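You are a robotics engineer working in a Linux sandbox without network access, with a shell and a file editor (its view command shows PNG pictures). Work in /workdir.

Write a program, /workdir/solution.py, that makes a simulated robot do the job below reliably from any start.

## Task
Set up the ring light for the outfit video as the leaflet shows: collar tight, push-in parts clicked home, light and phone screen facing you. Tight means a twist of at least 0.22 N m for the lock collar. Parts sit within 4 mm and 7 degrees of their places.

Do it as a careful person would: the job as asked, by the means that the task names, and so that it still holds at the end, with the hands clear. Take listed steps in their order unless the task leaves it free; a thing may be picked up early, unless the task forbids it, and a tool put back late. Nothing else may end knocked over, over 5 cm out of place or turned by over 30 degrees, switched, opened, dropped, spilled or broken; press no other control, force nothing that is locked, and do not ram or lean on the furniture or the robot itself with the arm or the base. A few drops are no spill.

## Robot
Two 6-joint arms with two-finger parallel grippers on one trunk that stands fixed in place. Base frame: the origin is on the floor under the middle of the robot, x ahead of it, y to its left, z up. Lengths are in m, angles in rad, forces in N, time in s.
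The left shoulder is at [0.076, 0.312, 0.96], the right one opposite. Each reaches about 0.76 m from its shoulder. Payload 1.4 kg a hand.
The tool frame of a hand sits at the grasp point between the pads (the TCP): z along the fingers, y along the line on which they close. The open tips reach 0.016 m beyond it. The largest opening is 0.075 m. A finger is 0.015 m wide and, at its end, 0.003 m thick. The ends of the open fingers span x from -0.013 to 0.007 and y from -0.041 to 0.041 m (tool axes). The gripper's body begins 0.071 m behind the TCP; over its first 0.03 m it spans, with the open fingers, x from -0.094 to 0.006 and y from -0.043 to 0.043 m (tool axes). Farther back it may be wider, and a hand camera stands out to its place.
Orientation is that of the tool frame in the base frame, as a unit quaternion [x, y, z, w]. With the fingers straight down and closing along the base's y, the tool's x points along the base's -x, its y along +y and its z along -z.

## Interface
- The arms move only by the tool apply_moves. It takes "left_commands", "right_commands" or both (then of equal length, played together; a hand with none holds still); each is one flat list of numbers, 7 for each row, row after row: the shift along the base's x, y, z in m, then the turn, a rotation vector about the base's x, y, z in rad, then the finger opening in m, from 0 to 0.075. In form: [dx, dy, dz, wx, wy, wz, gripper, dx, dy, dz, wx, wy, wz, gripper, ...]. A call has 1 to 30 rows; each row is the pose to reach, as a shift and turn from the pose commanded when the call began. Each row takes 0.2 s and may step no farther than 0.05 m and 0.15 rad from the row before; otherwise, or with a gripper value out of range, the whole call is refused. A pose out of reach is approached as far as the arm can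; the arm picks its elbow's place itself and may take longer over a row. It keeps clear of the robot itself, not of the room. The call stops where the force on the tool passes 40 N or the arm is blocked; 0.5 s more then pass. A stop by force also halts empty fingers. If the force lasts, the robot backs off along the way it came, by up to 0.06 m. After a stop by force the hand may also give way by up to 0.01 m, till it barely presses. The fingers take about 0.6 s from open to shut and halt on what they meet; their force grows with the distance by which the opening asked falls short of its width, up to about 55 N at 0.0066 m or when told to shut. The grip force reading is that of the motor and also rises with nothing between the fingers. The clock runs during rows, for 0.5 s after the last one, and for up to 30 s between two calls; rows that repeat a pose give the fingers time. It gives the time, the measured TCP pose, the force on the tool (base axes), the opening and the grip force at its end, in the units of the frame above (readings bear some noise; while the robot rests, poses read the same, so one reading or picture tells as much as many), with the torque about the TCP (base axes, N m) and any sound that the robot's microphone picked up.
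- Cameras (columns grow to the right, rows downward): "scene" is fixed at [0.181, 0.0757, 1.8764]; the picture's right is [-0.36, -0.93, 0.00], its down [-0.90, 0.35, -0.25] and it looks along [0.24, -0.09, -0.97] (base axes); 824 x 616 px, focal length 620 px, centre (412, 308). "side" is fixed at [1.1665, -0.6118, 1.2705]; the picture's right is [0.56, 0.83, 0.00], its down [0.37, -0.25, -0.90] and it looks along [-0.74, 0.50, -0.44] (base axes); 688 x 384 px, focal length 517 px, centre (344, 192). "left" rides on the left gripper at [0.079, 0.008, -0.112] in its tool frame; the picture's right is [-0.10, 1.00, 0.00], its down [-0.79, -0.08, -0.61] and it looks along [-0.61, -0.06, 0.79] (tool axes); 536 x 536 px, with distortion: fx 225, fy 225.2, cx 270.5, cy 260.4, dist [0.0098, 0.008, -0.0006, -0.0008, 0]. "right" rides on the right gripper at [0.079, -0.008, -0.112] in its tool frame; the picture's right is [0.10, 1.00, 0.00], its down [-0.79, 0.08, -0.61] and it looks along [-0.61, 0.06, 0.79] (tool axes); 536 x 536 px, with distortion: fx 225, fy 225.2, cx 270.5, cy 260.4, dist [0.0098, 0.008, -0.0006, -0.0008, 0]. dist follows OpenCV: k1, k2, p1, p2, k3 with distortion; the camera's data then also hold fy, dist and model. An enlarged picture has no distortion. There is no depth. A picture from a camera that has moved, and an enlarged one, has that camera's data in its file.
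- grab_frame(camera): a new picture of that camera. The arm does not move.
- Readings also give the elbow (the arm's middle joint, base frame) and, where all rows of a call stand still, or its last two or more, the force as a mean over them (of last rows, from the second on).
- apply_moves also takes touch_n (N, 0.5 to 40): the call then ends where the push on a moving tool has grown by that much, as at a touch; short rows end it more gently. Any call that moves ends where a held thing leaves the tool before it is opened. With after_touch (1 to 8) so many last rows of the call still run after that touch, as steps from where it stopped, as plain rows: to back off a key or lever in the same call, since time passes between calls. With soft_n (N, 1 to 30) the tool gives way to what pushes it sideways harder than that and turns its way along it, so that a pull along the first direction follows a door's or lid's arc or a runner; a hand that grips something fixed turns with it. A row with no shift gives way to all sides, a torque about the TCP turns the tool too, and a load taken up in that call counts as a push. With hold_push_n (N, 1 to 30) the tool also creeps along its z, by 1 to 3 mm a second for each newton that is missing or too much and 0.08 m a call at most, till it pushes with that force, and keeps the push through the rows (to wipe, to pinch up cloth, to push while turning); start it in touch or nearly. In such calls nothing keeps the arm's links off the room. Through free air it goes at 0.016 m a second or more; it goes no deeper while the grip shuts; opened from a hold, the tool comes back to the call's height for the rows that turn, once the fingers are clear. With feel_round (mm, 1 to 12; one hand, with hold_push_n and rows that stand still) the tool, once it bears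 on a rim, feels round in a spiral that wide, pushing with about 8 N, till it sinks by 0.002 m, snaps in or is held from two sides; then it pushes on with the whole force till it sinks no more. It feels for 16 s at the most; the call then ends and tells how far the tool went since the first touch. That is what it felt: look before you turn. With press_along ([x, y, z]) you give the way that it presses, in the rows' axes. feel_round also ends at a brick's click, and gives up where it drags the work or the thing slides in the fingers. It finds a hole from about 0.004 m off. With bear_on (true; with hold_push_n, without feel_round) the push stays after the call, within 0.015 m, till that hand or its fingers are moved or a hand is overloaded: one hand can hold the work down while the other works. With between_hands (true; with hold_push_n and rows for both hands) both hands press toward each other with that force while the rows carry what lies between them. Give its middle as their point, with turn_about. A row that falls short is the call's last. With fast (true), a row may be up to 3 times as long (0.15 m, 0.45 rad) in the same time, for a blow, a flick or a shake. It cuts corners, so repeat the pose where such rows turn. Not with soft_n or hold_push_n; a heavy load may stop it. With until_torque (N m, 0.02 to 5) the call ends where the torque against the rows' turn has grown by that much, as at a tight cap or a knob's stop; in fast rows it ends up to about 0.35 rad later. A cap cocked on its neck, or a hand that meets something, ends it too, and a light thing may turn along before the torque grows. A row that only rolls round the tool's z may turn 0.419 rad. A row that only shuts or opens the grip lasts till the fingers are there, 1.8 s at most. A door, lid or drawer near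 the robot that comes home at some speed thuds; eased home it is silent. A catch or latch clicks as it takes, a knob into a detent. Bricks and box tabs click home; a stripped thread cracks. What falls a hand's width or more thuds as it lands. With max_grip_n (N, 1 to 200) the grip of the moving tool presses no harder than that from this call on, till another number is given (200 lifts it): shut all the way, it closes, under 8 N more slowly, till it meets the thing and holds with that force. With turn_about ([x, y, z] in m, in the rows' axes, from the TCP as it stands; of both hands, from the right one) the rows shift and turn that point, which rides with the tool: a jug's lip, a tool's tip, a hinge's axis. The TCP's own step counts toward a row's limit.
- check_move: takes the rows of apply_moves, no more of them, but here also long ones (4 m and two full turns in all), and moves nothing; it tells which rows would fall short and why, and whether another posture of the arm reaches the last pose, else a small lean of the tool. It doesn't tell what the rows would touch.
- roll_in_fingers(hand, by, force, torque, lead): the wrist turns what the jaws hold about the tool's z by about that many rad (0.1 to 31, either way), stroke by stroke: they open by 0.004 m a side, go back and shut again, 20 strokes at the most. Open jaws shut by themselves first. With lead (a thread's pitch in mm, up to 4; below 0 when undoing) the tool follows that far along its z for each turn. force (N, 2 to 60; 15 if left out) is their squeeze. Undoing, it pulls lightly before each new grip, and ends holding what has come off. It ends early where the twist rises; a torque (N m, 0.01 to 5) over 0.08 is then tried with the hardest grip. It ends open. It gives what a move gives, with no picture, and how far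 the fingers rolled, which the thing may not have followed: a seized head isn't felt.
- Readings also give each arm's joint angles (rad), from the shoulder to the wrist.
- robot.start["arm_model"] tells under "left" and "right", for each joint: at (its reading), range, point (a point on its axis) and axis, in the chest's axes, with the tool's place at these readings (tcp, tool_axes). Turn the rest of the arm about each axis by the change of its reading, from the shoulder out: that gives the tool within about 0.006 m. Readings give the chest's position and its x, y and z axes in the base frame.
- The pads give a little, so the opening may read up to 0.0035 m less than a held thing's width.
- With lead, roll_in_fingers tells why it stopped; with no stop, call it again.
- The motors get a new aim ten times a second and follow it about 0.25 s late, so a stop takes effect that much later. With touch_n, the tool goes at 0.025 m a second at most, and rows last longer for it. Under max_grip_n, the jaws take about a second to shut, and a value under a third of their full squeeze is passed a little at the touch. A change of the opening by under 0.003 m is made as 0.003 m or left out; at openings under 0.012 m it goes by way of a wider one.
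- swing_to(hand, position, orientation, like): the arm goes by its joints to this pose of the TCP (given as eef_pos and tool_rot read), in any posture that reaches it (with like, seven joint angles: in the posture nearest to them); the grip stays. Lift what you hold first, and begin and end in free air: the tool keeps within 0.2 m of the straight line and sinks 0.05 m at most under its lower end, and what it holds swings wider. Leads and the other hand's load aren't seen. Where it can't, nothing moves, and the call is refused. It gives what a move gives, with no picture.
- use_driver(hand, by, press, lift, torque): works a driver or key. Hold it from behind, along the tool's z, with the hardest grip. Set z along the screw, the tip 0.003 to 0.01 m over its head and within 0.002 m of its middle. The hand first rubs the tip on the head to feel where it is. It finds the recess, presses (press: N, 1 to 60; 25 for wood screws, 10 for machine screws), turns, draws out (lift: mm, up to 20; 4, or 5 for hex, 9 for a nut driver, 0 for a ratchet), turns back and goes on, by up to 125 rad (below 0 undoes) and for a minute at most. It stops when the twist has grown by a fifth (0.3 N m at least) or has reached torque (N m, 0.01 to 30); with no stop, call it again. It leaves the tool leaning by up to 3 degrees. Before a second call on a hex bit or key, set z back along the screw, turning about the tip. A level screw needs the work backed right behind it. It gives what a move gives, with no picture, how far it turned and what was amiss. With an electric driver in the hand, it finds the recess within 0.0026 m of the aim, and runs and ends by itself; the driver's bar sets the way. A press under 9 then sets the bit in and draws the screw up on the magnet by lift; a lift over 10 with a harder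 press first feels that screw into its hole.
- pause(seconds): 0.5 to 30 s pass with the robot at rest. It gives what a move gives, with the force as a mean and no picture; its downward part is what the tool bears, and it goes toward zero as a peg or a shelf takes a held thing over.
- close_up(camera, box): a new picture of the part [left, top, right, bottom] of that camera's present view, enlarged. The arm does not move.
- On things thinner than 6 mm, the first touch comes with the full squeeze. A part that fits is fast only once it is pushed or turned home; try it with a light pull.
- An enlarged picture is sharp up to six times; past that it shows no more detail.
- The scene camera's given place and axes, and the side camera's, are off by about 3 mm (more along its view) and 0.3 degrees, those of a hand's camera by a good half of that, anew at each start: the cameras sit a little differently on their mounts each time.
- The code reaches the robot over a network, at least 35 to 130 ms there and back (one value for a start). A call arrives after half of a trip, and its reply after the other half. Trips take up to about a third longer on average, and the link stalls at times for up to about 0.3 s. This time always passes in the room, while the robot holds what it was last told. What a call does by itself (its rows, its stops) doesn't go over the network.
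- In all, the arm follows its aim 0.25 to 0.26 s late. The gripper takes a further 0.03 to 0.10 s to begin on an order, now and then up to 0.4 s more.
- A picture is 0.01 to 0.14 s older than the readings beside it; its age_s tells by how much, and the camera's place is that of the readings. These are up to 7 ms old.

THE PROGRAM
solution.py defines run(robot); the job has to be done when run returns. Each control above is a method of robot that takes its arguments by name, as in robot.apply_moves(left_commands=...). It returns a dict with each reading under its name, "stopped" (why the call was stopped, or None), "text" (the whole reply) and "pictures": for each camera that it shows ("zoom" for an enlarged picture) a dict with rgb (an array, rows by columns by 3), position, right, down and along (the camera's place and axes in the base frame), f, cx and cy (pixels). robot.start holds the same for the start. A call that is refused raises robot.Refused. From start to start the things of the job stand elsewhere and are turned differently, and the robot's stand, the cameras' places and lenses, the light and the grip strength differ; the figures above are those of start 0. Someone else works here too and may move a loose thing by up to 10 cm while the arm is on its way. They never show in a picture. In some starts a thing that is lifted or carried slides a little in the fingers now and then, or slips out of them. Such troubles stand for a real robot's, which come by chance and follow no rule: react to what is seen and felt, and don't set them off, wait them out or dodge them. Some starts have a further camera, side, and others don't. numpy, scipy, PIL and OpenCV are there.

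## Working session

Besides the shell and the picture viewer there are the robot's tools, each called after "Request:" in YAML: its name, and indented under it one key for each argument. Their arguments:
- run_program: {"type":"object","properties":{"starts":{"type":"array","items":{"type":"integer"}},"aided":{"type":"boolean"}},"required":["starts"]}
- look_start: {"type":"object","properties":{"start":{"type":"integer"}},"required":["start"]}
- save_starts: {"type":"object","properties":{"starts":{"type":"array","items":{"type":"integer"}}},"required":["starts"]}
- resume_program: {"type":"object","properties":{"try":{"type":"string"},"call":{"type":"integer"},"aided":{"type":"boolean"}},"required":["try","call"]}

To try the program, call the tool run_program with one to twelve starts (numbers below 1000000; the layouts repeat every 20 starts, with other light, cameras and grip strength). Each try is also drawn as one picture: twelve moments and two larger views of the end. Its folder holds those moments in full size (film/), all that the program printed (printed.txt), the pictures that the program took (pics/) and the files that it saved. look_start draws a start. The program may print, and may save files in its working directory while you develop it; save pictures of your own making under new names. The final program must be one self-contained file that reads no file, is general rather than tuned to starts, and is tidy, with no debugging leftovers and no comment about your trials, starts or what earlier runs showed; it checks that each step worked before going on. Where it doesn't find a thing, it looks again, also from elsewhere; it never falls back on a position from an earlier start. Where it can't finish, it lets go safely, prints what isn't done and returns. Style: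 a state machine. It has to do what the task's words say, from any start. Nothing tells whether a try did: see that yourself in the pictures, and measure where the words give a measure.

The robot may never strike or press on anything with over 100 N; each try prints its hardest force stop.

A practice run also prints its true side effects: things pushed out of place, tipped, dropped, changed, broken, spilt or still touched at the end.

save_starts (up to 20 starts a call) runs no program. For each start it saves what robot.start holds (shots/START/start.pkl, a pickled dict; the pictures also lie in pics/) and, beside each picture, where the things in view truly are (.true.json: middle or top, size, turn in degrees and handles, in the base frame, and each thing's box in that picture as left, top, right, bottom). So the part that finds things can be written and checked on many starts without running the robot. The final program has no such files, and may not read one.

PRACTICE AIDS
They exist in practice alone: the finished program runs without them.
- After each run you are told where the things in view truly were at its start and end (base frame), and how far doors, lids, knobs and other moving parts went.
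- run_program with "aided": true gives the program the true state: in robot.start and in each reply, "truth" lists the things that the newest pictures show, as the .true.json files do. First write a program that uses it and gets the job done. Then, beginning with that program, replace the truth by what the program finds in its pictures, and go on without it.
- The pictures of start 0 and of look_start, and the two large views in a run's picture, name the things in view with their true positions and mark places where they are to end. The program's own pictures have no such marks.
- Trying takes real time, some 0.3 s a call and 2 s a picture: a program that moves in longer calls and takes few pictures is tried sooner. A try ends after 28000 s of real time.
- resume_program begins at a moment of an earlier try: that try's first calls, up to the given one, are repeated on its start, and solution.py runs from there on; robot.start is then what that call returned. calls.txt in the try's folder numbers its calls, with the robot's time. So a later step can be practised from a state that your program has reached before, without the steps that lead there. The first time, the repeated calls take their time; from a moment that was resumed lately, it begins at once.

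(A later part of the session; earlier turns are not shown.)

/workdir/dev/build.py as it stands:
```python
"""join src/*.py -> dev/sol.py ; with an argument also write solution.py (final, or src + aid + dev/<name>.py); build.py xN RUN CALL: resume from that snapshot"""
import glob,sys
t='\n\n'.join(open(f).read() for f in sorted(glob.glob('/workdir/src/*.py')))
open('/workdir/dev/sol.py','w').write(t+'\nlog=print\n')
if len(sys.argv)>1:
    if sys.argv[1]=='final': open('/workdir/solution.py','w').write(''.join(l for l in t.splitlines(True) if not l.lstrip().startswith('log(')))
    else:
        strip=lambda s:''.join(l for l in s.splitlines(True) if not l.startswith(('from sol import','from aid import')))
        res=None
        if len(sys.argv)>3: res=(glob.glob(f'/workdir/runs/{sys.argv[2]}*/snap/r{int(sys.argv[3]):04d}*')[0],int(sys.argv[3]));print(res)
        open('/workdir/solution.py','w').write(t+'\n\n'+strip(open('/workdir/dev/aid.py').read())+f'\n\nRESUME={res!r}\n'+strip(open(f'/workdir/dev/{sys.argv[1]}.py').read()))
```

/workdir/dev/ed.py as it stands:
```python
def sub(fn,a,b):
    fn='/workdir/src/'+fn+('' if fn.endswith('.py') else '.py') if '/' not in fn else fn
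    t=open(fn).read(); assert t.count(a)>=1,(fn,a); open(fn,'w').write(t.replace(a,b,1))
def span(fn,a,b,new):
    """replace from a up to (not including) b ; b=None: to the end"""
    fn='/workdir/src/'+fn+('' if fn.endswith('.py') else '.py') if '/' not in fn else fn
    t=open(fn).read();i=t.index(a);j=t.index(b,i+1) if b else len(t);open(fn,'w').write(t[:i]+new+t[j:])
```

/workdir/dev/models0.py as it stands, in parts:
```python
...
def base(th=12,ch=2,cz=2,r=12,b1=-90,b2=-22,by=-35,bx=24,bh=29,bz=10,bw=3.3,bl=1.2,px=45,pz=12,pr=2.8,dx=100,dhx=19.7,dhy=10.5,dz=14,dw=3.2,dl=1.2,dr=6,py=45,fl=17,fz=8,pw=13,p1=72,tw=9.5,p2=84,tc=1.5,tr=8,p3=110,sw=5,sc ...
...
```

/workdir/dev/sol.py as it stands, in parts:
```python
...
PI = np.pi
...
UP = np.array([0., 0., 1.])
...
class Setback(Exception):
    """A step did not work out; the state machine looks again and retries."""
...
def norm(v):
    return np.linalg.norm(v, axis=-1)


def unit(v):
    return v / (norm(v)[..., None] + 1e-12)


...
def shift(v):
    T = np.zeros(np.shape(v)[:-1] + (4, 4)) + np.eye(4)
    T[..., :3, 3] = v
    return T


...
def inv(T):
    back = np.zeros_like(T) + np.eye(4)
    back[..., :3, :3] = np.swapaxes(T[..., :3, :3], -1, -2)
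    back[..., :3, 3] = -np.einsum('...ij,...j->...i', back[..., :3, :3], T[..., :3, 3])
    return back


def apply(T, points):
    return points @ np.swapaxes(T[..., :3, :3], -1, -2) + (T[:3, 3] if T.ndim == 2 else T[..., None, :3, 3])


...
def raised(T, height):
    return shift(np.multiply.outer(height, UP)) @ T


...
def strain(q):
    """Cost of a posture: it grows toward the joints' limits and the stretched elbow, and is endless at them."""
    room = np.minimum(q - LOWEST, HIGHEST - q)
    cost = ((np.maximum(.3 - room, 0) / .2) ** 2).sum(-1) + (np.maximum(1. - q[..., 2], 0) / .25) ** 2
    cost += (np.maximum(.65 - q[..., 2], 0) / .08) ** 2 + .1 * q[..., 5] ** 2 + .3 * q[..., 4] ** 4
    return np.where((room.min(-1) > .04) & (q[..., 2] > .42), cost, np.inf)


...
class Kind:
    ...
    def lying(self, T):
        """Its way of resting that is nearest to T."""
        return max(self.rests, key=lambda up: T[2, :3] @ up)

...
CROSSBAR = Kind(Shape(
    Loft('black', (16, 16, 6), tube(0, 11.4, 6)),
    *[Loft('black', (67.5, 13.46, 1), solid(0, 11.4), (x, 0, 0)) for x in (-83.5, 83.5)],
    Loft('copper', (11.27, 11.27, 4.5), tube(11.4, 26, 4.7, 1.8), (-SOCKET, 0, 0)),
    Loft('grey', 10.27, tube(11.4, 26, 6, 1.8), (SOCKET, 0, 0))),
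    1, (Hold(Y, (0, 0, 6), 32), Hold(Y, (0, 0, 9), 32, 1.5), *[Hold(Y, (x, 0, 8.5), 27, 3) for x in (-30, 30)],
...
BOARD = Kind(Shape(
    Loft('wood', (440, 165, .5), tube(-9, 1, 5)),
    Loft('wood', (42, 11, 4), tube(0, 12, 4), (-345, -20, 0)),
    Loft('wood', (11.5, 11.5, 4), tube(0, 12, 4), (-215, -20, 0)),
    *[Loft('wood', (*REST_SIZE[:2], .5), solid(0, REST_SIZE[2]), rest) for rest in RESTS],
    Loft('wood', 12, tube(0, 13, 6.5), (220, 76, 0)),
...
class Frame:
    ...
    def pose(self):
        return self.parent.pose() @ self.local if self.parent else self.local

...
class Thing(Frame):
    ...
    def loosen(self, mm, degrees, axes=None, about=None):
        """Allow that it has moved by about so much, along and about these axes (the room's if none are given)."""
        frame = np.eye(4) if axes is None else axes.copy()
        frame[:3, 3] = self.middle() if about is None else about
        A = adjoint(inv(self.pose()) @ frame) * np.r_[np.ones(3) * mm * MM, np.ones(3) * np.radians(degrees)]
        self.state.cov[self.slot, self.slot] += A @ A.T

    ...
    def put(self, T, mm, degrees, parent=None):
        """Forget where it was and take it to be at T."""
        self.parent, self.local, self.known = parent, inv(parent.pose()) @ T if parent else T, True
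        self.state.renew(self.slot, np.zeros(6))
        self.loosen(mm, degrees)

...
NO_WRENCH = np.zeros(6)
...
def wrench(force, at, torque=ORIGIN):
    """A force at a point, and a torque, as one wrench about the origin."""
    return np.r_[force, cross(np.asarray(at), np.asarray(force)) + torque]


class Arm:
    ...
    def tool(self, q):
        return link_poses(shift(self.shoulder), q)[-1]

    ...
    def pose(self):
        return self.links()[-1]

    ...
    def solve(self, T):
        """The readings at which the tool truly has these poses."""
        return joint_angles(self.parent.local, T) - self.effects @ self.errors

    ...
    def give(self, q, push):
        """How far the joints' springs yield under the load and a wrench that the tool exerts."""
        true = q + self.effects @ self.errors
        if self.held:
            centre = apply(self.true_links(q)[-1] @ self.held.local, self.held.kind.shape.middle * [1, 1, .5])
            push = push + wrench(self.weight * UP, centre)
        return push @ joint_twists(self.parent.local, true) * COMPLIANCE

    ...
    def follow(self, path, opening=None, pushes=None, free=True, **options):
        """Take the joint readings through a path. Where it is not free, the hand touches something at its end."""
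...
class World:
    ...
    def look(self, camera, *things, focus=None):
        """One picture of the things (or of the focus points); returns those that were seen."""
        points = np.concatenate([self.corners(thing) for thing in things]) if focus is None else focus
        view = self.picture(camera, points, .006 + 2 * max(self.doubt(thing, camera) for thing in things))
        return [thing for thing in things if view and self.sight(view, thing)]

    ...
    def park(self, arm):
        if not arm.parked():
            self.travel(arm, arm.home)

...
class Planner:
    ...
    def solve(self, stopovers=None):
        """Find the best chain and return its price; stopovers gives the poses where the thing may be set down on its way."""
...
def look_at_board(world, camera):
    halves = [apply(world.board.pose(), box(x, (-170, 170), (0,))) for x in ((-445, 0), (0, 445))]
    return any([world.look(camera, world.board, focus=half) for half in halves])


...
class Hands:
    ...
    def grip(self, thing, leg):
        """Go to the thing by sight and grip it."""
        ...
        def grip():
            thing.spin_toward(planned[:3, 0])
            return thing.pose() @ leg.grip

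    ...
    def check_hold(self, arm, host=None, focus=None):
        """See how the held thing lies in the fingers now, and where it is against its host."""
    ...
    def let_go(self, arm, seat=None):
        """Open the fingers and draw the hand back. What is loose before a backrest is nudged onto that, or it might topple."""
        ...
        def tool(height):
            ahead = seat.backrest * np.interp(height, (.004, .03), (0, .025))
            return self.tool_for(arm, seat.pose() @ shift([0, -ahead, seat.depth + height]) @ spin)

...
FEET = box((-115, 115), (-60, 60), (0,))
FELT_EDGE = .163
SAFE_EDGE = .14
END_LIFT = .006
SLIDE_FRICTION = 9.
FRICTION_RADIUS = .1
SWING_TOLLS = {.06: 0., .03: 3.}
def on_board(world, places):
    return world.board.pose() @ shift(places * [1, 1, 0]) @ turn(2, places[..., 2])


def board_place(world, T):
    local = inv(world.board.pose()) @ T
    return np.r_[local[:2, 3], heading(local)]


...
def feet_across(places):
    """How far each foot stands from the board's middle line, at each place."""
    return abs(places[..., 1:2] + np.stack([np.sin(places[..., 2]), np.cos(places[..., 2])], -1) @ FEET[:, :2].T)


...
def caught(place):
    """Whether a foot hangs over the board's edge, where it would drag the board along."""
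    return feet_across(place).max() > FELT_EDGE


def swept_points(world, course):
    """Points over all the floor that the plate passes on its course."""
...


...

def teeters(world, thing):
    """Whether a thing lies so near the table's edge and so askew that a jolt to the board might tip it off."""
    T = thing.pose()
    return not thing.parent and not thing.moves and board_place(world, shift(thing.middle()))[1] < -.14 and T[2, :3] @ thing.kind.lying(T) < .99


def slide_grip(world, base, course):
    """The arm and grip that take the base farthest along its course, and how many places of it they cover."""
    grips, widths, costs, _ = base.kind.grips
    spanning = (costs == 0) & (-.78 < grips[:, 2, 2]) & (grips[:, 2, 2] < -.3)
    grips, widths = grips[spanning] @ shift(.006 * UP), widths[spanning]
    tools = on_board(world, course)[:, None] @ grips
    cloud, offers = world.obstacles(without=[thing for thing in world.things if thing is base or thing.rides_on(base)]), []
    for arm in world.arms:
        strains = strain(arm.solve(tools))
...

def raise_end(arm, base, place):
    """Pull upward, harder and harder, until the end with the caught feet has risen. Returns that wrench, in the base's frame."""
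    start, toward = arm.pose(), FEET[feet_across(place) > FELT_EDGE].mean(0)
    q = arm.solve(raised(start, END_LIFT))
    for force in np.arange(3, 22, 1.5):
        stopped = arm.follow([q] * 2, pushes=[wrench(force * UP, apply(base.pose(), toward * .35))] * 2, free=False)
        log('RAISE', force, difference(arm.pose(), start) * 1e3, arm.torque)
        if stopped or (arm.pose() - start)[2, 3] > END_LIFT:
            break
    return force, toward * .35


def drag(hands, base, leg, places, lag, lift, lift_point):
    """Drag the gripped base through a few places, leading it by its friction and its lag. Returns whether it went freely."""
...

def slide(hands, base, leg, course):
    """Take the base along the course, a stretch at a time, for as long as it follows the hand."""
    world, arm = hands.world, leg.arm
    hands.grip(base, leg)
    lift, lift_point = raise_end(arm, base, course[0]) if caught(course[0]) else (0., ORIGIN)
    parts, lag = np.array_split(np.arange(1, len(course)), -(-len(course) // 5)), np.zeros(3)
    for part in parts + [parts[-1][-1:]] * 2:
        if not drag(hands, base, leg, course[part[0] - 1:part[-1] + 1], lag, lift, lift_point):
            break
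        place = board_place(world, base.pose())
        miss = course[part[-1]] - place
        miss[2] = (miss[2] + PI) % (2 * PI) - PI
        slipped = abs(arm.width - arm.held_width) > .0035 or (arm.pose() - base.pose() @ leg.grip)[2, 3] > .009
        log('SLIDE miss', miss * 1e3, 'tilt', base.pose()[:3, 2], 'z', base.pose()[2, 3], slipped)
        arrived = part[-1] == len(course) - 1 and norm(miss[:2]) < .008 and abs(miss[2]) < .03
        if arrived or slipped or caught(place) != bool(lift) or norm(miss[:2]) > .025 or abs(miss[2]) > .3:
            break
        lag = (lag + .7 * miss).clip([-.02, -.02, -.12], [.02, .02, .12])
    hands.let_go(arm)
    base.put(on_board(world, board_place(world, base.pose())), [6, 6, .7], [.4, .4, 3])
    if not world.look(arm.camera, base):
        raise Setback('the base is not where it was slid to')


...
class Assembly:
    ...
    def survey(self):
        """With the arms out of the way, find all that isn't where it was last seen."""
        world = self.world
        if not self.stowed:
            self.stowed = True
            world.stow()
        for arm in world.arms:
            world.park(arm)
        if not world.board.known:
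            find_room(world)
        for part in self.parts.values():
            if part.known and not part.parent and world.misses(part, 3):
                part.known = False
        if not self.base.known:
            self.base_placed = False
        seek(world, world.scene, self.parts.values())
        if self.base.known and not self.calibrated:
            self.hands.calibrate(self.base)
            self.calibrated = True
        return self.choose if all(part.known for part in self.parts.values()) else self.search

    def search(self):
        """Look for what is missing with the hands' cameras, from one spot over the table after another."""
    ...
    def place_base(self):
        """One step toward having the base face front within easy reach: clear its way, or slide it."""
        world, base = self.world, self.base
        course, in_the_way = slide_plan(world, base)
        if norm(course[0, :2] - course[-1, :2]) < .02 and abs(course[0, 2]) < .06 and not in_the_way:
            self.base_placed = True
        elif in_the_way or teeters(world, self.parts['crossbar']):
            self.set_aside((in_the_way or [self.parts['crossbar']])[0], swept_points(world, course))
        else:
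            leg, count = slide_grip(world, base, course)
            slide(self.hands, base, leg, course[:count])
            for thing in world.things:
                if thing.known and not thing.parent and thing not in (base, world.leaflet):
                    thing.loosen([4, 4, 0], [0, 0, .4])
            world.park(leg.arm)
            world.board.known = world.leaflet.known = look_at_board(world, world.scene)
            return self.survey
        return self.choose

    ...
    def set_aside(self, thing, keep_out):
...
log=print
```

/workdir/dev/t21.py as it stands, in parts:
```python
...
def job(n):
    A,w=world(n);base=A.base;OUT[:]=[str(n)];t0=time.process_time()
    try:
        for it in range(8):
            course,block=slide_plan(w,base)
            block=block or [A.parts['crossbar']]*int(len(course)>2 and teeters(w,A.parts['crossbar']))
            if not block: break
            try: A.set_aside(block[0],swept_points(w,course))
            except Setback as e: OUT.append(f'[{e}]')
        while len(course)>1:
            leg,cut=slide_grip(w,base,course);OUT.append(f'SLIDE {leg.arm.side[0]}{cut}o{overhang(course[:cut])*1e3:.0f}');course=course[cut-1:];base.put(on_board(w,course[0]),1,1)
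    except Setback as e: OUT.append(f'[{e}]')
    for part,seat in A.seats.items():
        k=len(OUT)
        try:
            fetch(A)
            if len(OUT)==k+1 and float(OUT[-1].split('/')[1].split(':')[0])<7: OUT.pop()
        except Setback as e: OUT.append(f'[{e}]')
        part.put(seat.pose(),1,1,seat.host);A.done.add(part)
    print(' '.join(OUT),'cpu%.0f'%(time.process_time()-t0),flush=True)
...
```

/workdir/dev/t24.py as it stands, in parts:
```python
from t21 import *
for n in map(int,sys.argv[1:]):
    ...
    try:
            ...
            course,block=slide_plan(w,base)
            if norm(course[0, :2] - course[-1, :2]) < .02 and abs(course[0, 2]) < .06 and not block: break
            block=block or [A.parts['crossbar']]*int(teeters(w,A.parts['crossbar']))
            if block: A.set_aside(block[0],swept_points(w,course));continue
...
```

```bash
cd /workdir/dev; cat > /tmp/e.py <<'E'
from ed import *
span('i_slide',"def raise_end(arm","def slide(hands",'''def drag(hands, base, leg, places, lag):
    """Drag the gripped base through a few places, leading it by its friction and its lag. Returns whether it went freely."""
    world, arm = hands.world, leg.arm
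    ways = np.diff(places, axis=0)[[*range(len(places) - 1), -1]]
    aims = on_board(world, np.r_[places[1:], places[-1:]] + np.outer(np.linspace(0, 1, len(places) + 1)[1:] ** .5, lag))
    pushes = [wrench(world.board.pose()[:3, :2] @ way[:2], T[:3, 3], way[2] * FRICTION_RADIUS * UP)
              for T, way in zip(aims, unit(ways * [1, 1, FRICTION_RADIUS]) * SLIDE_FRICTION)]
    path = arm.solve(aims @ leg.grip)
    free = np.isfinite(strain(path)).all() and not arm.follow(path, pushes=pushes, free=False)
    base.loosen([4, 4, 4], [3, 3, 8], about=arm.pose()[:3, 3])
    hands.check_hold(arm)
    return free


def lift_in(hands, base, leg, course):
    """Bring caught feet back onto the board: draw the gripped base lightly inward, and lift that end harder till it comes."""
    arm, lift = leg.arm, 2.
    start, end = arm.pose(), FEET[feet_across(course[0]) > FELT_EDGE].mean(0)
    way = np.diff(on_board(hands.world, course[[0, -1]])[:, :3, 3], axis=0)[0]
    for _ in range(20):
        moved = (arm.pose() - start)[:3, 3]
        q = arm.solve(shift(unit(way) * (moved @ unit(way) + .01) + END_LIFT * UP) @ start)
        push = wrench(lift * UP, apply(base.pose(), .4 * end)) + wrench(.25 * lift * unit(way), arm.pose()[:3, 3])
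        lead = norm((arm.tool(q + arm.give(q, push)) - arm.tool(arm.q))[:3, 3])
        log('LIFT', lift, moved * 1e3, 'lead %.0f' % (lead * 1e3), arm.force, arm.torque)
        if moved @ unit(way) > norm(way) - .004 or arm.follow([q] * 2, pushes=[push] * 2, free=False):
            break
        lift += (moved[2] < END_LIFT and lead < LONGEST_LIFT_LEAD) * (1 + (lift < 8))
    else:
        push = NO_WRENCH
    arm.follow([arm.solve(raised(arm.pose(), -moved[2]))] * 6, pushes=np.outer(np.linspace(.8, 0, 6), push), free=False)
    base.loosen([4, 4, 4], [3, 3, 8], about=arm.pose()[:3, 3])
    hands.check_hold(arm)


''')
span('i_slide',"def slide(hands",None,'''def drag_along(hands, base, leg, course):
    """Take the gripped base along the course, a stretch at a time, for as long as it follows the hand."""
    world, arm = hands.world, leg.arm
    parts, lag = np.array_split(np.arange(1, len(course)), -(-len(course) // 5)), np.zeros(3)
    for part in parts + [parts[-1][-1:]] * 2:
        if not drag(hands, base, leg, course[part[0] - 1:part[-1] + 1], lag):
            break
        place = board_place(world, base.pose())
        miss = course[part[-1]] - place
        miss[2] = (miss[2] + PI) % (2 * PI) - PI
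        slipped = abs(arm.width - arm.held_width) > .0035 or (arm.pose() - base.pose() @ leg.grip)[2, 3] > .009
        log('SLIDE miss', miss * 1e3, 'tilt', base.pose()[:3, 2], 'z', base.pose()[2, 3], slipped)
        arrived = part[-1] == len(course) - 1 and norm(miss[:2]) < .008 and abs(miss[2]) < .03
        if arrived or slipped or caught(place) or norm(miss[:2]) > .025 or abs(miss[2]) > .3:
            break
        lag = (lag + .7 * miss).clip([-.02, -.02, -.12], [.02, .02, .12])


def slide(hands, base, course):
    """Move the base as far along its course as one grip allows, and see where it and the board are then."""
    world = hands.world
    leg, count = slide_grip(world, base, course)
    hands.grip(base, leg)
    (lift_in if caught(course[0]) else drag_along)(hands, base, leg, course[:count])
    hands.let_go(leg.arm)
    base.put(on_board(world, board_place(world, base.pose())), [6, 6, .7], [.4, .4, 3])
    base.known = bool(world.look(leg.arm.camera, base))
    for thing in world.things:
        if thing.known and not thing.parent and thing not in (base, world.leaflet):
            thing.loosen([4, 4, 0], [0, 0, .4])
    if not base.known:
        raise Setback('the base is not where it was slid to')
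    world.park(leg.arm)
    world.board.known = look_at_board(world, world.scene)
''')
sub('i_slide',"""    base.known = bool(world.look(leg.arm.camera, base))
""","")
sub('i_slide',"    if not base.known:\n","    if not world.look(leg.arm.camera, base):\n")
sub('i_slide',"END_LIFT = .006\n","END_LIFT = .006\nLONGEST_LIFT_LEAD = .082\n")
span('i_slide',"def teeters(","def slide_grip",'''def teeters(world, thing):
    """Whether a thing lies so near an edge that a jolt to the board might tip it or roll it off."""
    if thing.parent or thing.moves:
        return False
    T, half = inv(world.board.pose()) @ thing.pose(), BOARD.shape.high[:2]
    middle = apply(T, thing.shape.middle)[:2]
    if thing.kind is CROSSBAR:
        return middle[1] < -.14 and T[2, :3] @ thing.kind.lying(T) < .99
    rolls = thing.kind.round and abs(T[2, 2]) < .3
    return rolls and (abs(middle) < half).all() and (abs(middle) + .012 * abs(T[1::-1, 2]) > half).any()


''')
span('k_job',"        if norm(course[0, :2] - course[-1, :2])","        return self.choose\n\n    def plan_leg","""        if norm(course[0, :2] - course[-1, :2]) < .02 and abs(course[0, 2]) < .06 and not in_the_way:
            self.base_placed = True
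            return self.choose
        to_clear = [part for part in self.parts.values() if teeters(world, part)] + in_the_way
        if not to_clear:
            slide(self.hands, base, course)
            return self.survey
        self.set_aside(to_clear[0], swept_points(world, course))
""")
sub('./t24.py',"block=block or [A.parts['crossbar']]*int(teeters(w,A.parts['crossbar']))","block=[p for p in A.parts.values() if teeters(w,p)]+block")
sub('./t21.py',"block=block or [A.parts['crossbar']]*int(len(course)>2 and teeters(w,A.parts['crossbar']))","block=[p for p in A.parts.values() if teeters(w,p)]+block")
E
./py /tmp/e.py; python build.py x9;  ./py t24.py 29 37 36 27 23 20 24 25 26 28 & ./py t24.py 21 22 31 32 33 34 39 30 35 38; wait
```

```text
29 cros 1/4:l0>0 v LIFT [ 2. 45. 51.] dip 50 w29 l4/4 feet160 batt 0/1:r0>0 v coll 2/5:r20>20 v SLIDE r42/42 feet141 cpu5
21 cros 4/7:l20>0 v knob 1/2:r2>2 v SLIDE r34/34 feet146 cpu6
22 cros 2/6:l11>0 v batt 1/2:r0>0 v SLIDE r43/66 feet151 SLIDE r28/28 feet138 cpu4
31 SLIDE r35/35 feet141 cpu0
37 micr none micr 14/31:r46>44~-16 micr 11/18:r53>50~-32 micr 14/31:r46>44~-16 remo 0/1:r40>40 v LIFT [-2. 45. 51.] dip 50 w29 r4/4 feet164 batt 0/2:r0>0 v SLIDE l38/38 feet141 cpu6
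36 LIFT [-2. 45. 51.] dip 50 w29 r4/4 feet161 batt 1/3:r15>15 v SLIDE l42/42 feet141 cpu1
32 seco 0/1:r0>0 v knob 1/2:r2>2 v SLIDE r34/34 feet144 cpu3
27 cros 1/3:l13>0 v LIFT [ 4. 45. 52.] dip 30 w29 r3/3 feet152 batt 0/1:r0>0 v knob 1/3:r0>0 v SLIDE l31/44 feet147 SLIDE r14/14 feet138 cpu5
33 coll 2/3:r0>0 v SLIDE r45/45 feet161 cpu4
23 micr 2/4:r0>0 v cros 2/5:l7>0 v SLIDE l41/41 feet161 cpu2
34 cros 1/5:l5>5 v SLIDE r43/43 feet141 cpu1
20 seco 0/2:r0>0 v remo 0/1:r5>5 v SLIDE r15/15 feet123 cpu1
39 seco 1/2:r40>40 v wind 1/2:r11>10 v SLIDE r43/43 feet155 cpu2
24 cros 1/4:l0>0 v SLIDE r11/11 feet123 cpu1
25 seco 0/1:r0>0 v remo 0/1:r20>20 v micr 1/4:r0>0 v SLIDE r9/9 feet108 cpu1
30 cros 2/5:l0>0 v knob 2/3:r3>3 v SLIDE r11/11 feet138 cpu4
35 SLIDE r8/8 feet85 cpu0
26 knob 1/2:r0>0 v SLIDE r12/12 feet138 cpu3
28 batt 0/2:r5>5 v SLIDE r17/17 feet123 cpu0
38 cros 4/7:l0>0 v wind 0/1:r2>0 v micr 1/4:r1>0 v SLIDE r11/11 feet123 cpu3
```

```bash
cd /workdir/dev; sed -i 's/if thing.parent or thing.moves:/if thing.parent or thing.moves > 2:/' ../src/i_slide.py; python build.py x9;  ./py t24.py 37 23 27 38
```

```text
37 micr none micr 14/31:r46>44~-16 micr 11/18:r53>50~-32 micr 14/31:r46>44~-16 remo 0/1:r40>40 v micr none micr 11/18:r53>50~-32 micr 11/18:r53>50~-32 micr 0/3:r28>50 v LIFT [-2. 45. 51.] dip 50 w29 r4/4 feet164 batt 0/2:r10>10 v SLIDE l38/38 feet141 cpu9
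23 micr 2/4:r0>0 v cros 2/5:l7>0 v SLIDE l41/41 feet161 cpu3
27 cros 1/3:l13>0 v LIFT [ 4. 45. 52.] dip 30 w29 r3/3 feet152 batt 0/1:r0>0 v knob 1/3:r0>0 v SLIDE l31/44 feet147 SLIDE r14/14 feet138 cpu5
38 cros 4/7:l0>0 v wind 0/1:r2>0 v micr 1/4:r1>0 v SLIDE r11/11 feet123 cpu3
```

Request:
run_program:
  starts: [77,69,76,67]
  aided: true

```text
start 77: the program ran to its end; ended at 13302 s after 14014 calls; force stops 0; side effects: none; picture: runs/043_start77/film.png
truly, at the start (base frame, m): light stand base middle [0.492, -0.043, 0.792], turned -178.0 degrees; shutter remote middle [0.672, -0.389, 0.755], turned -83.0 degrees; crossbar middle [0.433, 0.22, 0.75], turned -90.0 degrees; phone middle [0.535, 0.295, 0.8], turned -90.0 degrees; battery pack middle [0.577, -0.508, 0.738], turned -87.0 degrees; battery pack middle [0.448, -0.202, 0.742], turned 176.0 degrees; dimmer knob middle [0.366, -0.324, 0.729], turned 151.0 degrees; lock collar middle [0.725, -0.266, 0.735], turned -148.0 degrees; ring light middle [0.655, 0.25, 0.82], turned -90.0 degrees; phone cradle middle [0.536, 0.165, 0.768], turned -90.0 degrees; microphone middle [0.715, -0.33, 0.74], turned -16.0 degrees; microphone windshield middle [0.454, -0.42, 0.747], turned -50.0 degrees; beige felt board middle [0.555, -0.05, 0.731], turned -90.0 degrees
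truly, at the end (base frame, m): light stand base middle [0.584, -0.03, 0.792], turned -175.0 degrees; shutter remote middle [0.728, -0.378, 0.755], turned -83.0 degrees; crossbar middle [0.41, 0.223, 0.733], turned -87.0 degrees; phone middle [0.621, 0.31, 0.8], turned -89.0 degrees; battery pack middle [0.581, -0.514, 0.733], turned -88.0 degrees; battery pack middle [0.502, -0.193, 0.742], turned 176.0 degrees; dimmer knob middle [0.366, -0.324, 0.729], turned 151.0 degrees; lock collar middle [0.82, -0.255, 0.736], turned -156.0 degrees; ring light middle [0.742, 0.268, 0.82], turned -89.0 degrees; phone cradle middle [0.623, 0.181, 0.768], turned -89.0 degrees; microphone middle [0.543, -0.318, 0.74], turned -89.0 degrees; microphone windshield middle [0.51, -0.411, 0.747], turned -50.0 degrees
SETBACK #9899 there is no room for the leaflet
SETBACK #13997 there is no room for the leaflet
SETBACK #14014 there is no room for the leaflet

start 69: the program ran to its end; ended at 1756 s after 1811 calls; force stops 0; side effects: none; picture: runs/043_start69/film.png
truly, at the start (base frame, m): light stand base middle [0.55, 0.063, 0.792], turned 1.0 degrees; shutter remote middle [0.342, -0.333, 0.755], turned -171.0 degrees; crossbar middle [0.365, 0.265, 0.75], turned -90.0 degrees; phone middle [0.467, 0.34, 0.8], turned -90.0 degrees; battery pack middle [0.465, -0.191, 0.742], turned 19.0 degrees; battery pack middle [0.354, -0.396, 0.742], turned 166.0 degrees; dimmer knob middle [0.478, -0.332, 0.738], turned 91.0 degrees; lock collar middle [0.579, -0.144, 0.737], turned 128.0 degrees; ring light middle [0.587, 0.296, 0.82], turned -90.0 degrees; phone cradle middle [0.468, 0.21, 0.768], turned -90.0 degrees; microphone middle [0.561, -0.382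, 0.74], turned 177.0 degrees; microphone windshield middle [0.615, -0.492, 0.738], turned 157.0 degrees; beige felt board middle [0.489, -0.005, 0.731], turned -90.0 degrees; floral shorts middle [0.459, 0.569, 0.754], its own corners (two of the hem, then the upper outer ends) [[0.449, 0.523, 0.721], [0.578, 0.532, 0.721], [0.578, 0.636, 0.725], [0.429, 0.662, 0.722]], the middle of its top edge [0.535, 0.589, 0.721], 18% lying open
truly, at the end (base frame, m): light stand base middle [0.417, -0.084, 0.793], turned -90.0 degrees; shutter remote middle [0.329, -0.34, 0.755], turned -171.0 degrees; crossbar middle [0.331, 0.274, 0.748], turned 75.0 degrees; phone middle [0.449, 0.331, 0.8], turned -90.0 degrees; battery pack middle [0.381, 0.008, 0.759], turned 90.0 degrees; battery pack middle [0.342, -0.404, 0.742], turned 166.0 degrees; dimmer knob middle [0.464, -0.34, 0.738], turned 91.0 degrees; lock collar middle [0.515, -0.291, 0.737], turned 111.0 degrees; ring light middle [0.569, 0.286, 0.82], turned -90.0 degrees; phone cradle middle [0.45, 0.2, 0.768], turned -90.0 degrees; microphone middle [0.553, -0.391, 0.74], turned -3.0 degrees; microphone windshield middle [0.615, -0.492, 0.738], turned 157.0 degrees; beige felt board middle [0.471, -0.015, 0.731], turned -90.0 degrees; leaflet middle [0.807, 0.042, 0.853], turned -89.0 degrees; floral shorts middle [0.459, 0.569, 0.754], its own corners (two of the hem, then the upper outer ends) [[0.449, 0.523, 0.721], [0.578, 0.532, 0.721], [0.578, 0.636, 0.725], [0.429, 0.662, 0.722]], the middle of its top edge [0.535, 0.589, 0.721], 18% lying open

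start 76: the program ran to its end; ended at 274 s after 226 calls; force stops 0; side effects: none; picture: runs/043_start76/film.png
truly, at the start (base frame, m): light stand base middle [0.504, 0.057, 0.793], turned -172.0 degrees; shutter remote middle [0.483, -0.265, 0.755], turned 17.0 degrees; crossbar middle [0.415, 0.438, 0.742], turned -3.0 degrees; phone middle [0.428, 0.353, 0.8], turned -88.0 degrees; battery pack middle [0.337, -0.159, 0.742], turned -4.0 degrees; battery pack middle [0.377, -0.387, 0.742], turned -10.0 degrees; dimmer knob middle [0.496, -0.173, 0.738], turned 27.0 degrees; lock collar middle [0.539, -0.405, 0.737], turned 169.0 degrees; ring light middle [0.55, 0.311, 0.82], turned -88.0 degrees; phone cradle middle [0.432, 0.223, 0.768], turned -88.0 degrees; microphone middle [0.342, -0.28, 0.74], turned 79.0 degrees; microphone windshield middle [0.489, -0.353, 0.747], turned -67.0 degrees; beige felt board middle [0.458, 0.008, 0.731], turned -88.0 degrees
truly, at the end (base frame, m): light stand base middle [0.389, -0.022, 0.793], turned -91.0 degrees; shutter remote middle [0.478, -0.268, 0.755], turned 17.0 degrees; crossbar middle [0.409, 0.435, 0.742], turned -3.0 degrees; phone middle [0.422, 0.349, 0.8], turned -88.0 degrees; battery pack middle [0.355, 0.071, 0.759], turned 89.0 degrees; battery pack middle [0.373, -0.39, 0.742], turned -10.0 degrees; dimmer knob middle [0.491, -0.176, 0.738], turned 27.0 degrees; lock collar middle [0.535, -0.407, 0.737], turned 169.0 degrees; ring light middle [0.543, 0.308, 0.82], turned -88.0 degrees; phone cradle middle [0.426, 0.219, 0.768], turned -88.0 degrees; microphone middle [0.337, -0.281, 0.74], turned 79.0 degrees; microphone windshield middle [0.484, -0.354, 0.747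], turned -71.0 degrees; beige felt board middle [0.452, 0.005, 0.731], turned -88.0 degrees; leaflet middle [0.76, 0.035, 0.853], turned -91.0 degrees; floral shorts middle [0.409, 0.619, 0.754], its own corners (two of the hem, then the upper outer ends) [[0.399, 0.573, 0.721], [0.528, 0.582, 0.721], [0.528, 0.686, 0.725], [0.379, 0.712, 0.722]], the middle of its top edge [0.485, 0.639, 0.721], 18% lying open
SETBACK #119 the left arm finds no clear way
SETBACK #178 the battery is not where it was

start 67: the program ran to its end; ended at 333 s after 246 calls; force stops 1, the hardest at 40 N; side effects: none; picture: runs/043_start67/film.png
truly, at the start (base frame, m): light stand base middle [0.514, 0.009, 0.793], turned 25.0 degrees; shutter remote middle [0.742, -0.155, 0.747], turned -178.0 degrees; crossbar middle [0.38, 0.299, 0.744], turned -79.0 degrees; phone middle [0.525, 0.35, 0.8], turned -90.0 degrees; battery pack middle [0.472, -0.198, 0.742], turned -168.0 degrees; battery pack middle [0.472, -0.399, 0.742], turned 60.0 degrees; dimmer knob middle [0.388, -0.17, 0.738], turned -94.0 degrees; lock collar middle [0.598, -0.309, 0.737], turned 177.0 degrees; ring light middle [0.645, 0.305, 0.82], turned -90.0 degrees; phone cradle middle [0.526, 0.22, 0.768], turned -90.0 degrees; microphone middle [0.505, -0.452, 0.735], turned 12.0 degrees; microphone windshield middle [0.659, -0.264, 0.747], turned -97.0 degrees; beige felt board middle [0.546, 0.005, 0.731], turned -90.0 degrees; floral shorts middle [0.509, 0.569, 0.754], its own corners (two of the hem, then the upper outer ends) [[0.499, 0.523, 0.721], [0.628, 0.532, 0.721], [0.627, 0.636, 0.725], [0.479, 0.662, 0.722]], the middle of its top edge [0.585, 0.589, 0.721], 18%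 lying open
truly, at the end (base frame, m): light stand base middle [0.479, -0.012, 0.793], turned -91.0 degrees; shutter remote middle [0.742, -0.155, 0.747], turned -178.0 degrees; crossbar middle [0.429, 0.299, 0.746], turned 57.0 degrees; phone middle [0.527, 0.349, 0.8], turned -90.0 degrees; battery pack middle [0.445, 0.08, 0.758], turned -91.0 degrees; battery pack middle [0.469, -0.399, 0.742], turned 60.0 degrees; dimmer knob middle [0.386, -0.17, 0.738], turned -95.0 degrees; lock collar middle [0.595, -0.31, 0.737], turned 177.0 degrees; ring light middle [0.647, 0.303, 0.82], turned -90.0 degrees; phone cradle middle [0.527, 0.219, 0.768], turned -90.0 degrees; microphone middle [0.503, -0.453, 0.735], turned 15.0 degrees; microphone windshield middle [0.657, -0.265, 0.747], turned -98.0 degrees; beige felt board middle [0.545, 0.003, 0.731], turned -90.0 degrees; leaflet middle [0.856, 0.03, 0.853], turned -91.0 degrees
```

```bash
df -h /workdir | tail -1; cd /workdir/dev; du -sh ../runs/043*; for r in 043_start77 043_start69 043_start76 043_start67; do grep -a "STATE\|LIFT\|SETBACK\|SAYS\|scene board\|PLAN" ../runs/$r/log.txt | cut -c1-170 | head -48; echo; done
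```

```text
/dev/vda        252G   16G   66G  20% /
129M	../runs/043_start67
708M	../runs/043_start69
111M	../runs/043_start76
4.8G	../runs/043_start77
#0 STATE survey battery t 0.0 wall 0
#3   scene board ok  q0.58 s0 n677 moved [ 2.  -1.3 -4. ] 0.2deg cpu0.2
#4   scene board ok  q0.51 s1 n676 moved [ 0.2  0.5 -2.6] 0.2deg cpu0.1
#5   scene board ok  q0.51 s2 n670 moved [-0.  -0.5 -1.7] 0.1deg cpu0.1
#37 STATE place_base battery t 62.0 wall 84
#39 PLAN microphone none w  cpu0.2
#39 PLAN microphone 23/48:r55>54~-32 w 0.031171829788148808 cpu0.9
#39 PLAN microphone 23/48:r55>54~-32 w 0.031171829788148808 cpu0.9
#39 PLAN microphone 23/48:r55>54~-32 w 0.031171829788148808 cpu0.9
#48 PLAN microphone 0/5:r53>53 w 0.0206 cpu0.0
#59 STATE place_base battery t 96.5 wall 129
#66 LIFT 2.0 [0. 0. 0.] lead 28 [-0.2 -0.3  0. ] [-0.02  0.01 -0.02]
#67 LIFT 4.0 [ 1.61 -1.35  0.78] lead 44 [-4.5 -1.7 -2.1] [ 0.   -0.04 -0.07]
#68 LIFT 6.0 [ 2.61 -0.78  1.66] lead 61 [-9.1 -3.5 -1.1] [ 0.28 -0.09  0.  ]
#69 LIFT 8.0 [ 3.27 -1.1   2.27] lead 77 [-7.6 -2.4 -2.9] [-0.11 -0.06 -0.01]
#70 LIFT 9.0 [ 4.48 -0.99  2.14] lead 86 [-9.3 -4.6 -4.9] [-0.02 -0.09 -0.02]
#71 LIFT 9.0 [ 5.51 -1.62  3.38] lead 85 [-3.5  0.8 -8.3] [-0.35  0.06 -0.16]
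#72 LIFT 9.0 [ 4.74 -1.77  2.25] lead 86 [-8.7 -1.8 -4.7] [-0.08 -0.06 -0.12]
#73 LIFT 9.0 [ 5.4  -1.41  2.83] lead 85 [-8.3 -2.  -4.7] [-0.1  -0.03 -0.13]
#74 LIFT 9.0 [ 5.21 -1.51  2.73] lead 86 [-8.6 -2.7 -5.8] [-0.13 -0.09 -0.05]
#75 LIFT 9.0 [ 5.21 -1.51  2.73] lead 86 [-8.4 -3.2 -5.4] [-0.1  -0.01 -0.11]
#76 LIFT 9.0 [ 5.08 -1.21  2.68] lead 85 [-9.  -2.5 -5.5] [-0.1  -0.03 -0.11]
#77 LIFT 9.0 [ 4.7  -1.42  2.47] lead 86 [-8.4 -1.8 -4.3] [-0.09 -0.03 -0.12]
#78 LIFT 9.0 [ 4.7  -1.42  2.47] lead 86 [-8.1 -1.8 -5.3] [-0.09 -0.01 -0.05]
#79 LIFT 9.0 [ 5.36 -1.05  3.06] lead 85 [-6.4 -2.2 -5.6] [-0.06 -0.04 -0.05]
#80 LIFT 9.0 [ 5.36 -1.05  3.06] lead 85 [-8.3 -3.4 -5.1] [-0.07 -0.01 -0.12]
#81 LIFT 9.0 [ 5.36 -1.05  3.06] lead 85 [-8.5 -2.3 -5.6] [-0.09 -0.04 -0.09]
#82 LIFT 9.0 [ 5.36 -1.05  3.06] lead 85 [-8.1 -2.1 -5.2] [-0.08 -0.04 -0.06]
#83 LIFT 9.0 [ 4.98 -1.27  2.85] lead 85 [-8.5 -3.3 -5.5] [-0.14 -0.06 -0.13]
#84 LIFT 9.0 [ 4.98 -1.27  2.85] lead 85 [-7.8 -2.2 -4.9] [-0.01 -0.04 -0.06]
#85 LIFT 9.0 [ 5.3  -1.08  3.14] lead 85 [-7.1 -1.5 -4.6] [ 0.02 -0.04 -0.06]
#94   scene board ok  q0.65 s0 n482 moved [ 0.3  0.2 -0.5] 0.1deg cpu0.2
#95   scene board ok  q0.56 s1 n614 moved [-0.  -0.5 -0.6] 0.1deg cpu0.1
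#95 STATE survey battery t 139.3 wall 184
#110 STATE place_base battery t 139.3 wall 199
#117 LIFT 2.0 [0. 0. 0.] lead 28 [-1.3 -0.1 -0.1] [-0.05 -0.07 -0.1 ]
#118 LIFT 4.0 [ 1.29 -1.16  0.32] lead 45 [-6.9 -1.6  1.4] [ 0.2  -0.06 -0.14]
#119 LIFT 6.0 [ 2.32 -0.5   1.56] lead 61 [-6.2 -2.4 -3.6] [ 0.16 -0.07  0.02]
#120 LIFT 8.0 [ 3.   -0.99  1.66] lead 78 [-4.9  0.8 -4.5] [-0.15 -0.01 -0.19]
#121 LIFT 9.0 [ 2.77 -1.3   1.69] lead 87 [-4.9 -0.6 -7.5] [-0.13  0.14  0.08]
#122 LIFT 9.0 [ 3.05 -0.3   2.8 ] lead 86 [-7.  -1.6 -6. ] [-0.24  0.02 -0.07]
#123 LIFT 9.0 [ 2.78 -0.43  1.96] lead 86 [-7.4 -1.6 -4.9] [-0.18  0.01 -0.13]
#124 LIFT 9.0 [ 2.78 -0.43  1.96] lead 86 [-6.4 -1.7 -5.7] [-0.18  0.03 -0.09]
#125 LIFT 9.0 [ 3.85 -0.94  2.56] lead 86 [-6.5 -1.6 -4.7] [-0.14  0.   -0.12]
#126 LIFT 9.0 [ 3.85 -0.94  2.56] lead 86 [-8.4 -1.6 -5. ] [-0.13 -0.03 -0.08]
#127 LIFT 9.0 [ 3.66 -1.04  2.45] lead 86 [-8.3 -2.7 -4.7] [-0.1  -0.05 -0.14]
#128 LIFT 9.0 [ 3.66 -1.04  2.45] lead 86 [-8.3 -2.2 -4.1] [-0.1  -0.03 -0.09]
#129 LIFT 9.0 [ 3.66 -1.04  2.45] lead 86 [-7.9 -2.4 -4.1] [-0.08 -0.03 -0.09]

#0 STATE survey battery t 0.0 wall 0
#3   scene board ok  q0.60 s2 n674 moved [-15.2  -1.6  -5.7] 0.3deg cpu0.2
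#4   scene board ok  q0.47 s2 n676 moved [ 0.1  0.3 -3.2] 0.2deg cpu0.1
#5   scene board ok  q0.55 s1 n668 moved [ 0.1 -0.6 -1.2] 0.2deg cpu0.1
#34 STATE place_base battery t 58.4 wall 77
#36 PLAN crossbar 1/4:l1>0 w 0.032 cpu0.7
#55 STATE place_base battery t 96.3 wall 125
#61 LIFT 2.0 [0. 0. 0.] lead 20 [-1.5 -0.3 -0.6] [ 0.09 -0.13  0.05]
#62 LIFT 4.0 [-1.52 -0.5   0.93] lead 34 [ 6.9 -2.5 -7.3] [ 0.17 -0.04  0.01]
#63 LIFT 6.0 [-3.13  0.2   2.15] lead 50 [  7.9  -2.8 -10.4] [ 0.21 -0.05  0.03]
#64 LIFT 8.0 [-2.56  0.3   2.84] lead 67 [  8.1  -3.3 -12.2] [ 0.37 -0.02  0.05]
#65 LIFT 9.0 [-2.09  0.43  3.81] lead 75 [  6.1   0.7 -12.9] [ 0.24 -0.06 -0.09]
#66 LIFT 10.0 [-2.09  0.43  3.81] lead 84 [  4.4  -0.2 -14.2] [ 0.33 -0.1  -0.03]
#67 LIFT 10.0 [-1.43  0.11  5.13] lead 83 [  7.6  -1.2 -16.3] [ 0.35 -0.05 -0.07]
#68 LIFT 10.0 [-2.08  0.43  3.84] lead 84 [  6.8  -1.  -13.2] [ 0.41  0.06 -0.09]
#69 LIFT 10.0 [-1.77  0.28  4.79] lead 83 [  5.7  -0.6 -15.8] [ 0.35 -0.05 -0.08]
#70 LIFT 10.0 [-1.77  0.28  4.79] lead 83 [  6.3   0.4 -15.4] [ 0.39 -0.08 -0.07]
#71 LIFT 10.0 [-1.77  0.28  4.79] lead 83 [  6.1  -0.6 -15.8] [ 0.35 -0.11 -0.06]
#72 LIFT 10.0 [-1.77  0.28  4.79] lead 83 [  5.9  -0.7 -16. ] [ 0.35 -0.05 -0.07]
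#73 LIFT 10.0 [-1.77  0.28  4.79] lead 83 [  6.    0.2 -15.8] [ 0.35 -0.1  -0.07]
#74 LIFT 10.0 [-1.77  0.28  4.79] lead 83 [  5.3   0.1 -15.2] [ 0.39 -0.1  -0.04]
#75 LIFT 10.0 [-1.77  0.28  4.79] lead 83 [  6.7   0.9 -15. ] [ 0.37 -0.06 -0.03]
#76 LIFT 10.0 [-1.77  0.28  4.79] lead 83 [  5.4  -0.3 -15.8] [ 0.36 -0.07 -0.01]
#77 LIFT 10.0 [-1.77  0.28  4.79] lead 83 [  6.5   0.3 -16.2] [ 0.35 -0.09 -0.03]
#78 LIFT 10.0 [-1.77  0.28  4.79] lead 83 [  5.6   0.  -15.6] [ 0.35 -0.05 -0.07]
#79 LIFT 10.0 [-1.77  0.28  4.79] lead 83 [  5.7   0.2 -15.6] [ 0.37 -0.06 -0.04]
#80 LIFT 10.0 [-1.77  0.28  4.79] lead 83 [  5.6  -0.1 -15.4] [ 0.36 -0.1  -0.03]
#89   scene board ok  q0.58 s0 n494 moved [-0.2  0.2 -0.6] 0.1deg cpu0.2
#90   scene board ok  q0.59 s1 n622 moved [-0.  -0.4 -0.6] 0.1deg cpu0.1
#90 STATE survey battery t 137.5 wall 181
#103 STATE place_base battery t 137.5 wall 195
#109 LIFT 2.0 [0. 0. 0.] lead 20 [ 1.  -1.6 -0.7] [0.18 0.11 0.04]
#110 LIFT 4.0 [-1.47 -0.36  0.58] lead 34 [ 7.7 -2.  -6.8] [ 0.31 -0.02  0.  ]
#111 LIFT 6.0 [-1.15 -0.52  1.96] lead 50 [ 11.7  -3.6 -12. ] [ 0.41  0.08 -0.04]
#112 LIFT 8.0 [-1.15 -0.52  1.96] lead 67 [  6.6  -1.2 -12. ] [ 0.29 -0.07 -0.07]
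#113 LIFT 9.0 [-0.39 -0.52  2.87] lead 75 [  8.2  -2.4 -14.1] [ 0.36 -0.04 -0.1 ]
#114 LIFT 10.0 [ 0.6  -1.01  4.51] lead 83 [  6.2   0.4 -15.5] [ 0.3  -0.12 -0.15]
#115 LIFT 10.0 [-0.08 -1.02  4.22] lead 83 [  2.9   1.1 -15.1] [ 0.29 -0.18 -0.07]
#116 LIFT 10.0 [ 0.   -0.86  4.26] lead 83 [  4.    1.6 -16.6] [ 0.36 -0.13 -0.08]
#117 LIFT 10.0 [ 0.3  -1.    4.68] lead 83 [  3.9   1.4 -16.6] [ 0.37 -0.11 -0.1 ]
#118 LIFT 10.0 [ 0.22 -1.24  4.64] lead 83 [  3.2   0.2 -16.3] [ 0.32 -0.11 -0.06]
#119 LIFT 10.0 [ 0.22 -1.24  4.64] lead 83 [  3.7   1.4 -17. ] [ 0.35 -0.17 -0.08]
#120 LIFT 10.0 [-0.16 -1.05  4.41] lead 83 [  4.2  -0.3 -16.5] [ 0.34 -0.14 -0.07]
#121 LIFT 10.0 [-0.08 -1.09  4.5 ] lead 83 [  8.   -1.8 -15.1] [ 0.4   0.02 -0.15]
#122 LIFT 10.0 [ 0.15 -0.93  4.75] lead 83 [  4.2   1.4 -16.7] [ 0.37 -0.11 -0.07]
#123 LIFT 10.0 [ 0.15 -0.93  4.75] lead 83 [  3.8   1.7 -16.5] [ 0.34 -0.13 -0.12]
#124 LIFT 10.0 [-0.23 -0.74  4.52] lead 83 [  4.3   0.6 -16.9] [ 0.37 -0.16 -0.09]
#125 LIFT 10.0 [-0.23 -0.74  4.52] lead 83 [  3.8   0.9 -16.8] [ 0.33 -0.1  -0.09]

#0 STATE survey battery t 0.0 wall 0
#3   scene board ok  q0.54 s1 n674 moved [-2.2 -9.8  0.7] 0.3deg cpu0.2
#4   scene board BAD q0.41 s1 n670 moved [ 0.3 -0.1 -1.5] 0.1deg cpu0.1
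#5   scene board ok  q0.54 s2 n668 moved [ 0.3 -1.5 -2.2] 0.2deg cpu0.1
#33 STATE place_base battery t 54.1 wall 75
#40 LIFT 2.0 [0. 0. 0.] lead 21 [0.2 0.6 1.4] [-0.06  0.02 -0.09]
#41 LIFT 4.0 [-0.32  0.33  2.12] lead 34 [ 7.   3.3 -6.9] [-0.08 -0.06  0.1 ]
#42 LIFT 6.0 [-1.02  0.31  2.25] lead 51 [ 2.7 -0.5 -7. ] [ 0.13 -0.03  0.14]
#43 LIFT 8.0 [-1.8  -0.52  3.01] lead 68 [ 5.8  1.7 -9. ] [ 0.12 -0.08  0.15]
#44 LIFT 9.0 [-2.36 -1.9   4.03] lead 76 [  5.3   2.2 -11. ] [-0.03 -0.06  0.07]
#45 LIFT 10.0 [-4.01 -0.74  6.05] lead 83 [  4.7   1.5 -11.8] [-0.07 -0.03 -0.03]
#46 LIFT 10.0 [-5.57 -0.76  8.15] lead 81 [  4.5   0.4 -10.9] [-0.18 -0.06 -0.05]
#47 LIFT 10.0 [-8.58 -0.43  8.26] lead 80 [  1.7   0.2 -10.8] [-0.11  0.04 -0.04]
#48 LIFT 10.0 [-12.38  -1.08   9.09] lead 79 [  8.2   5.6 -12. ] [-0.26  0.03 -0.14]
#49 LIFT 10.0 [-16.43  -1.24   9.11] lead 79 [  5.6   2.7 -10.9] [-0.15  0.01 -0.1 ]
#50 LIFT 10.0 [-19.8   -2.6    7.86] lead 79 [  5.6   2.1 -11.2] [-0.18  0.07 -0.06]
#51 LIFT 10.0 [-21.4   -1.58   9.41] lead 78 [  6.    1.6 -11.6] [-0.14  0.   -0.08]
#52 LIFT 10.0 [-24.29  -2.28   8.38] lead 78 [  5.3   0.7 -11.4] [-0.17  0.01 -0.09]
#53 LIFT 10.0 [-26.9   -2.25   8.84] lead 77 [  5.9   3.4 -11.8] [-0.23  0.   -0.22]
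#61   scene board ok  q0.59 s1 n525 moved [ 0.   0.9 -1. ] 0.1deg cpu0.2
#62   scene board ok  q0.59 s1 n652 moved [-0.1 -1.  -0.4] 0.1deg cpu0.2
#62 STATE survey battery t 90.6 wall 120
#75 STATE place_base battery t 90.6 wall 133
#77 PLAN battery 0/2:r1>0 w 0.05 cpu0.2
#96 STATE place_base battery t 123.7 wall 171
#119 SETBACK the left arm finds no clear way in ['place_base', 'slide', 'park', 'travel', 'route']
#119 STATE recover battery t 158.1 wall 230
#122 STATE survey battery t 165.9 wall 236
#136 STATE place_base battery t 171.0 wall 252
#159   scene board ok  q0.59 s1 n509 moved [-5.7 -3.2 -0.7] 0.2deg cpu0.3
#160   scene board ok  q0.59 s1 n662 moved [-0.2 -0.6 -0.6] 0.1deg cpu0.2
#160 STATE survey battery t 208.1 wall 305
#173 STATE place_base battery t 208.1 wall 317
#174 STATE fetch battery t 208.1 wall 318
#174 PLAN battery 1/2:r5>5 w 0.05 cpu0.9
#178 SETBACK the battery is not where it was in ['fetch', 'take', 'grip']
#178 STATE recover battery t 220.0 wall 326
#181 STATE survey battery t 225.2 wall 330
#198 STATE fetch battery t 232.9 wall 352
#200 PLAN battery 0/2:r3>4 w 0.04 cpu0.5
#208 STATE insert battery t 251.8 wall 368
#221 SAYS ['heard: snap']
#225 STATE inspect battery t 274.1 wall 401

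#0 STATE survey battery t 0.0 wall 0
#3   scene board ok  q0.59 s2 n673 moved [ 7.  -1.  -7.6] 0.4deg cpu0.2
#4   scene board ok  q0.47 s3 n671 moved [-0.8 -1.   3. ] 0.3deg cpu0.1
#5   scene board ok  q0.53 s2 n668 moved [0.  0.5 0.9] 0.3deg cpu0.1
#36 STATE place_base battery t 67.9 wall 96
#38 PLAN crossbar 2/5:l17>5 w 0.032 cpu1.0
#57 STATE place_base battery t 105.7 wall 146
#68 SAYS ['stopped in row 6 (left hand): the force on the tool passed its limit at 40 N (the readings are from after the stop); the commanded pose is now the measured one
#76   scene board ok  q0.62 s1 n529 moved [0.9 0.5 0.6] 0.2deg cpu0.2
#77   scene board ok  q0.57 s1 n641 moved [0.1 0.5 0.4] 0.1deg cpu0.1
#77 STATE survey battery t 136.5 wall 188
#90 STATE place_base battery t 136.5 wall 206
#103 SAYS ['stopped in row 6 (right hand): the arm was blocked; the commanded pose is now the measured one']
#111   scene board ok  q0.62 s1 n531 moved [ 1.1 -0.2  0.3] 0.2deg cpu0.2
#112   scene board ok  q0.57 s1 n642 moved [0.1 0.3 0.4] 0.1deg cpu0.1
#112 STATE survey battery t 175.8 wall 248
#125 STATE place_base battery t 175.8 wall 264
#142   scene board ok  q0.62 s1 n534 moved [ 0.6 -0.7  0.2] 0.1deg cpu0.2
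#143   scene board ok  q0.57 s1 n642 moved [0.  0.4 0.3] 0.1deg cpu0.1
#143 STATE survey battery t 210.5 wall 304
#156 STATE place_base battery t 210.5 wall 319
#180   scene board ok  q0.62 s1 n541 moved [-4.4 -1.8  0.2] 0.3deg cpu0.2
#181   scene board ok  q0.56 s1 n647 moved [0.  0.2 0.3] 0.1deg cpu0.1
#181 STATE survey battery t 251.7 wall 379
#194 STATE place_base battery t 251.7 wall 393
#195 STATE fetch battery t 251.7 wall 394
#197 PLAN battery 1/2:r25>25 w 0.05 cpu0.9
#208 STATE insert battery t 275.9 wall 416
#228 STATE inspect battery t 302.9 wall 456
#229 STATE press battery t 302.9 wall 457
#229 PLAN battery 1/1:l1>1 w 0.04 cpu0.4
#241 SAYS ['heard: snap']
#245 STATE inspect battery t 333.0 wall 487
```

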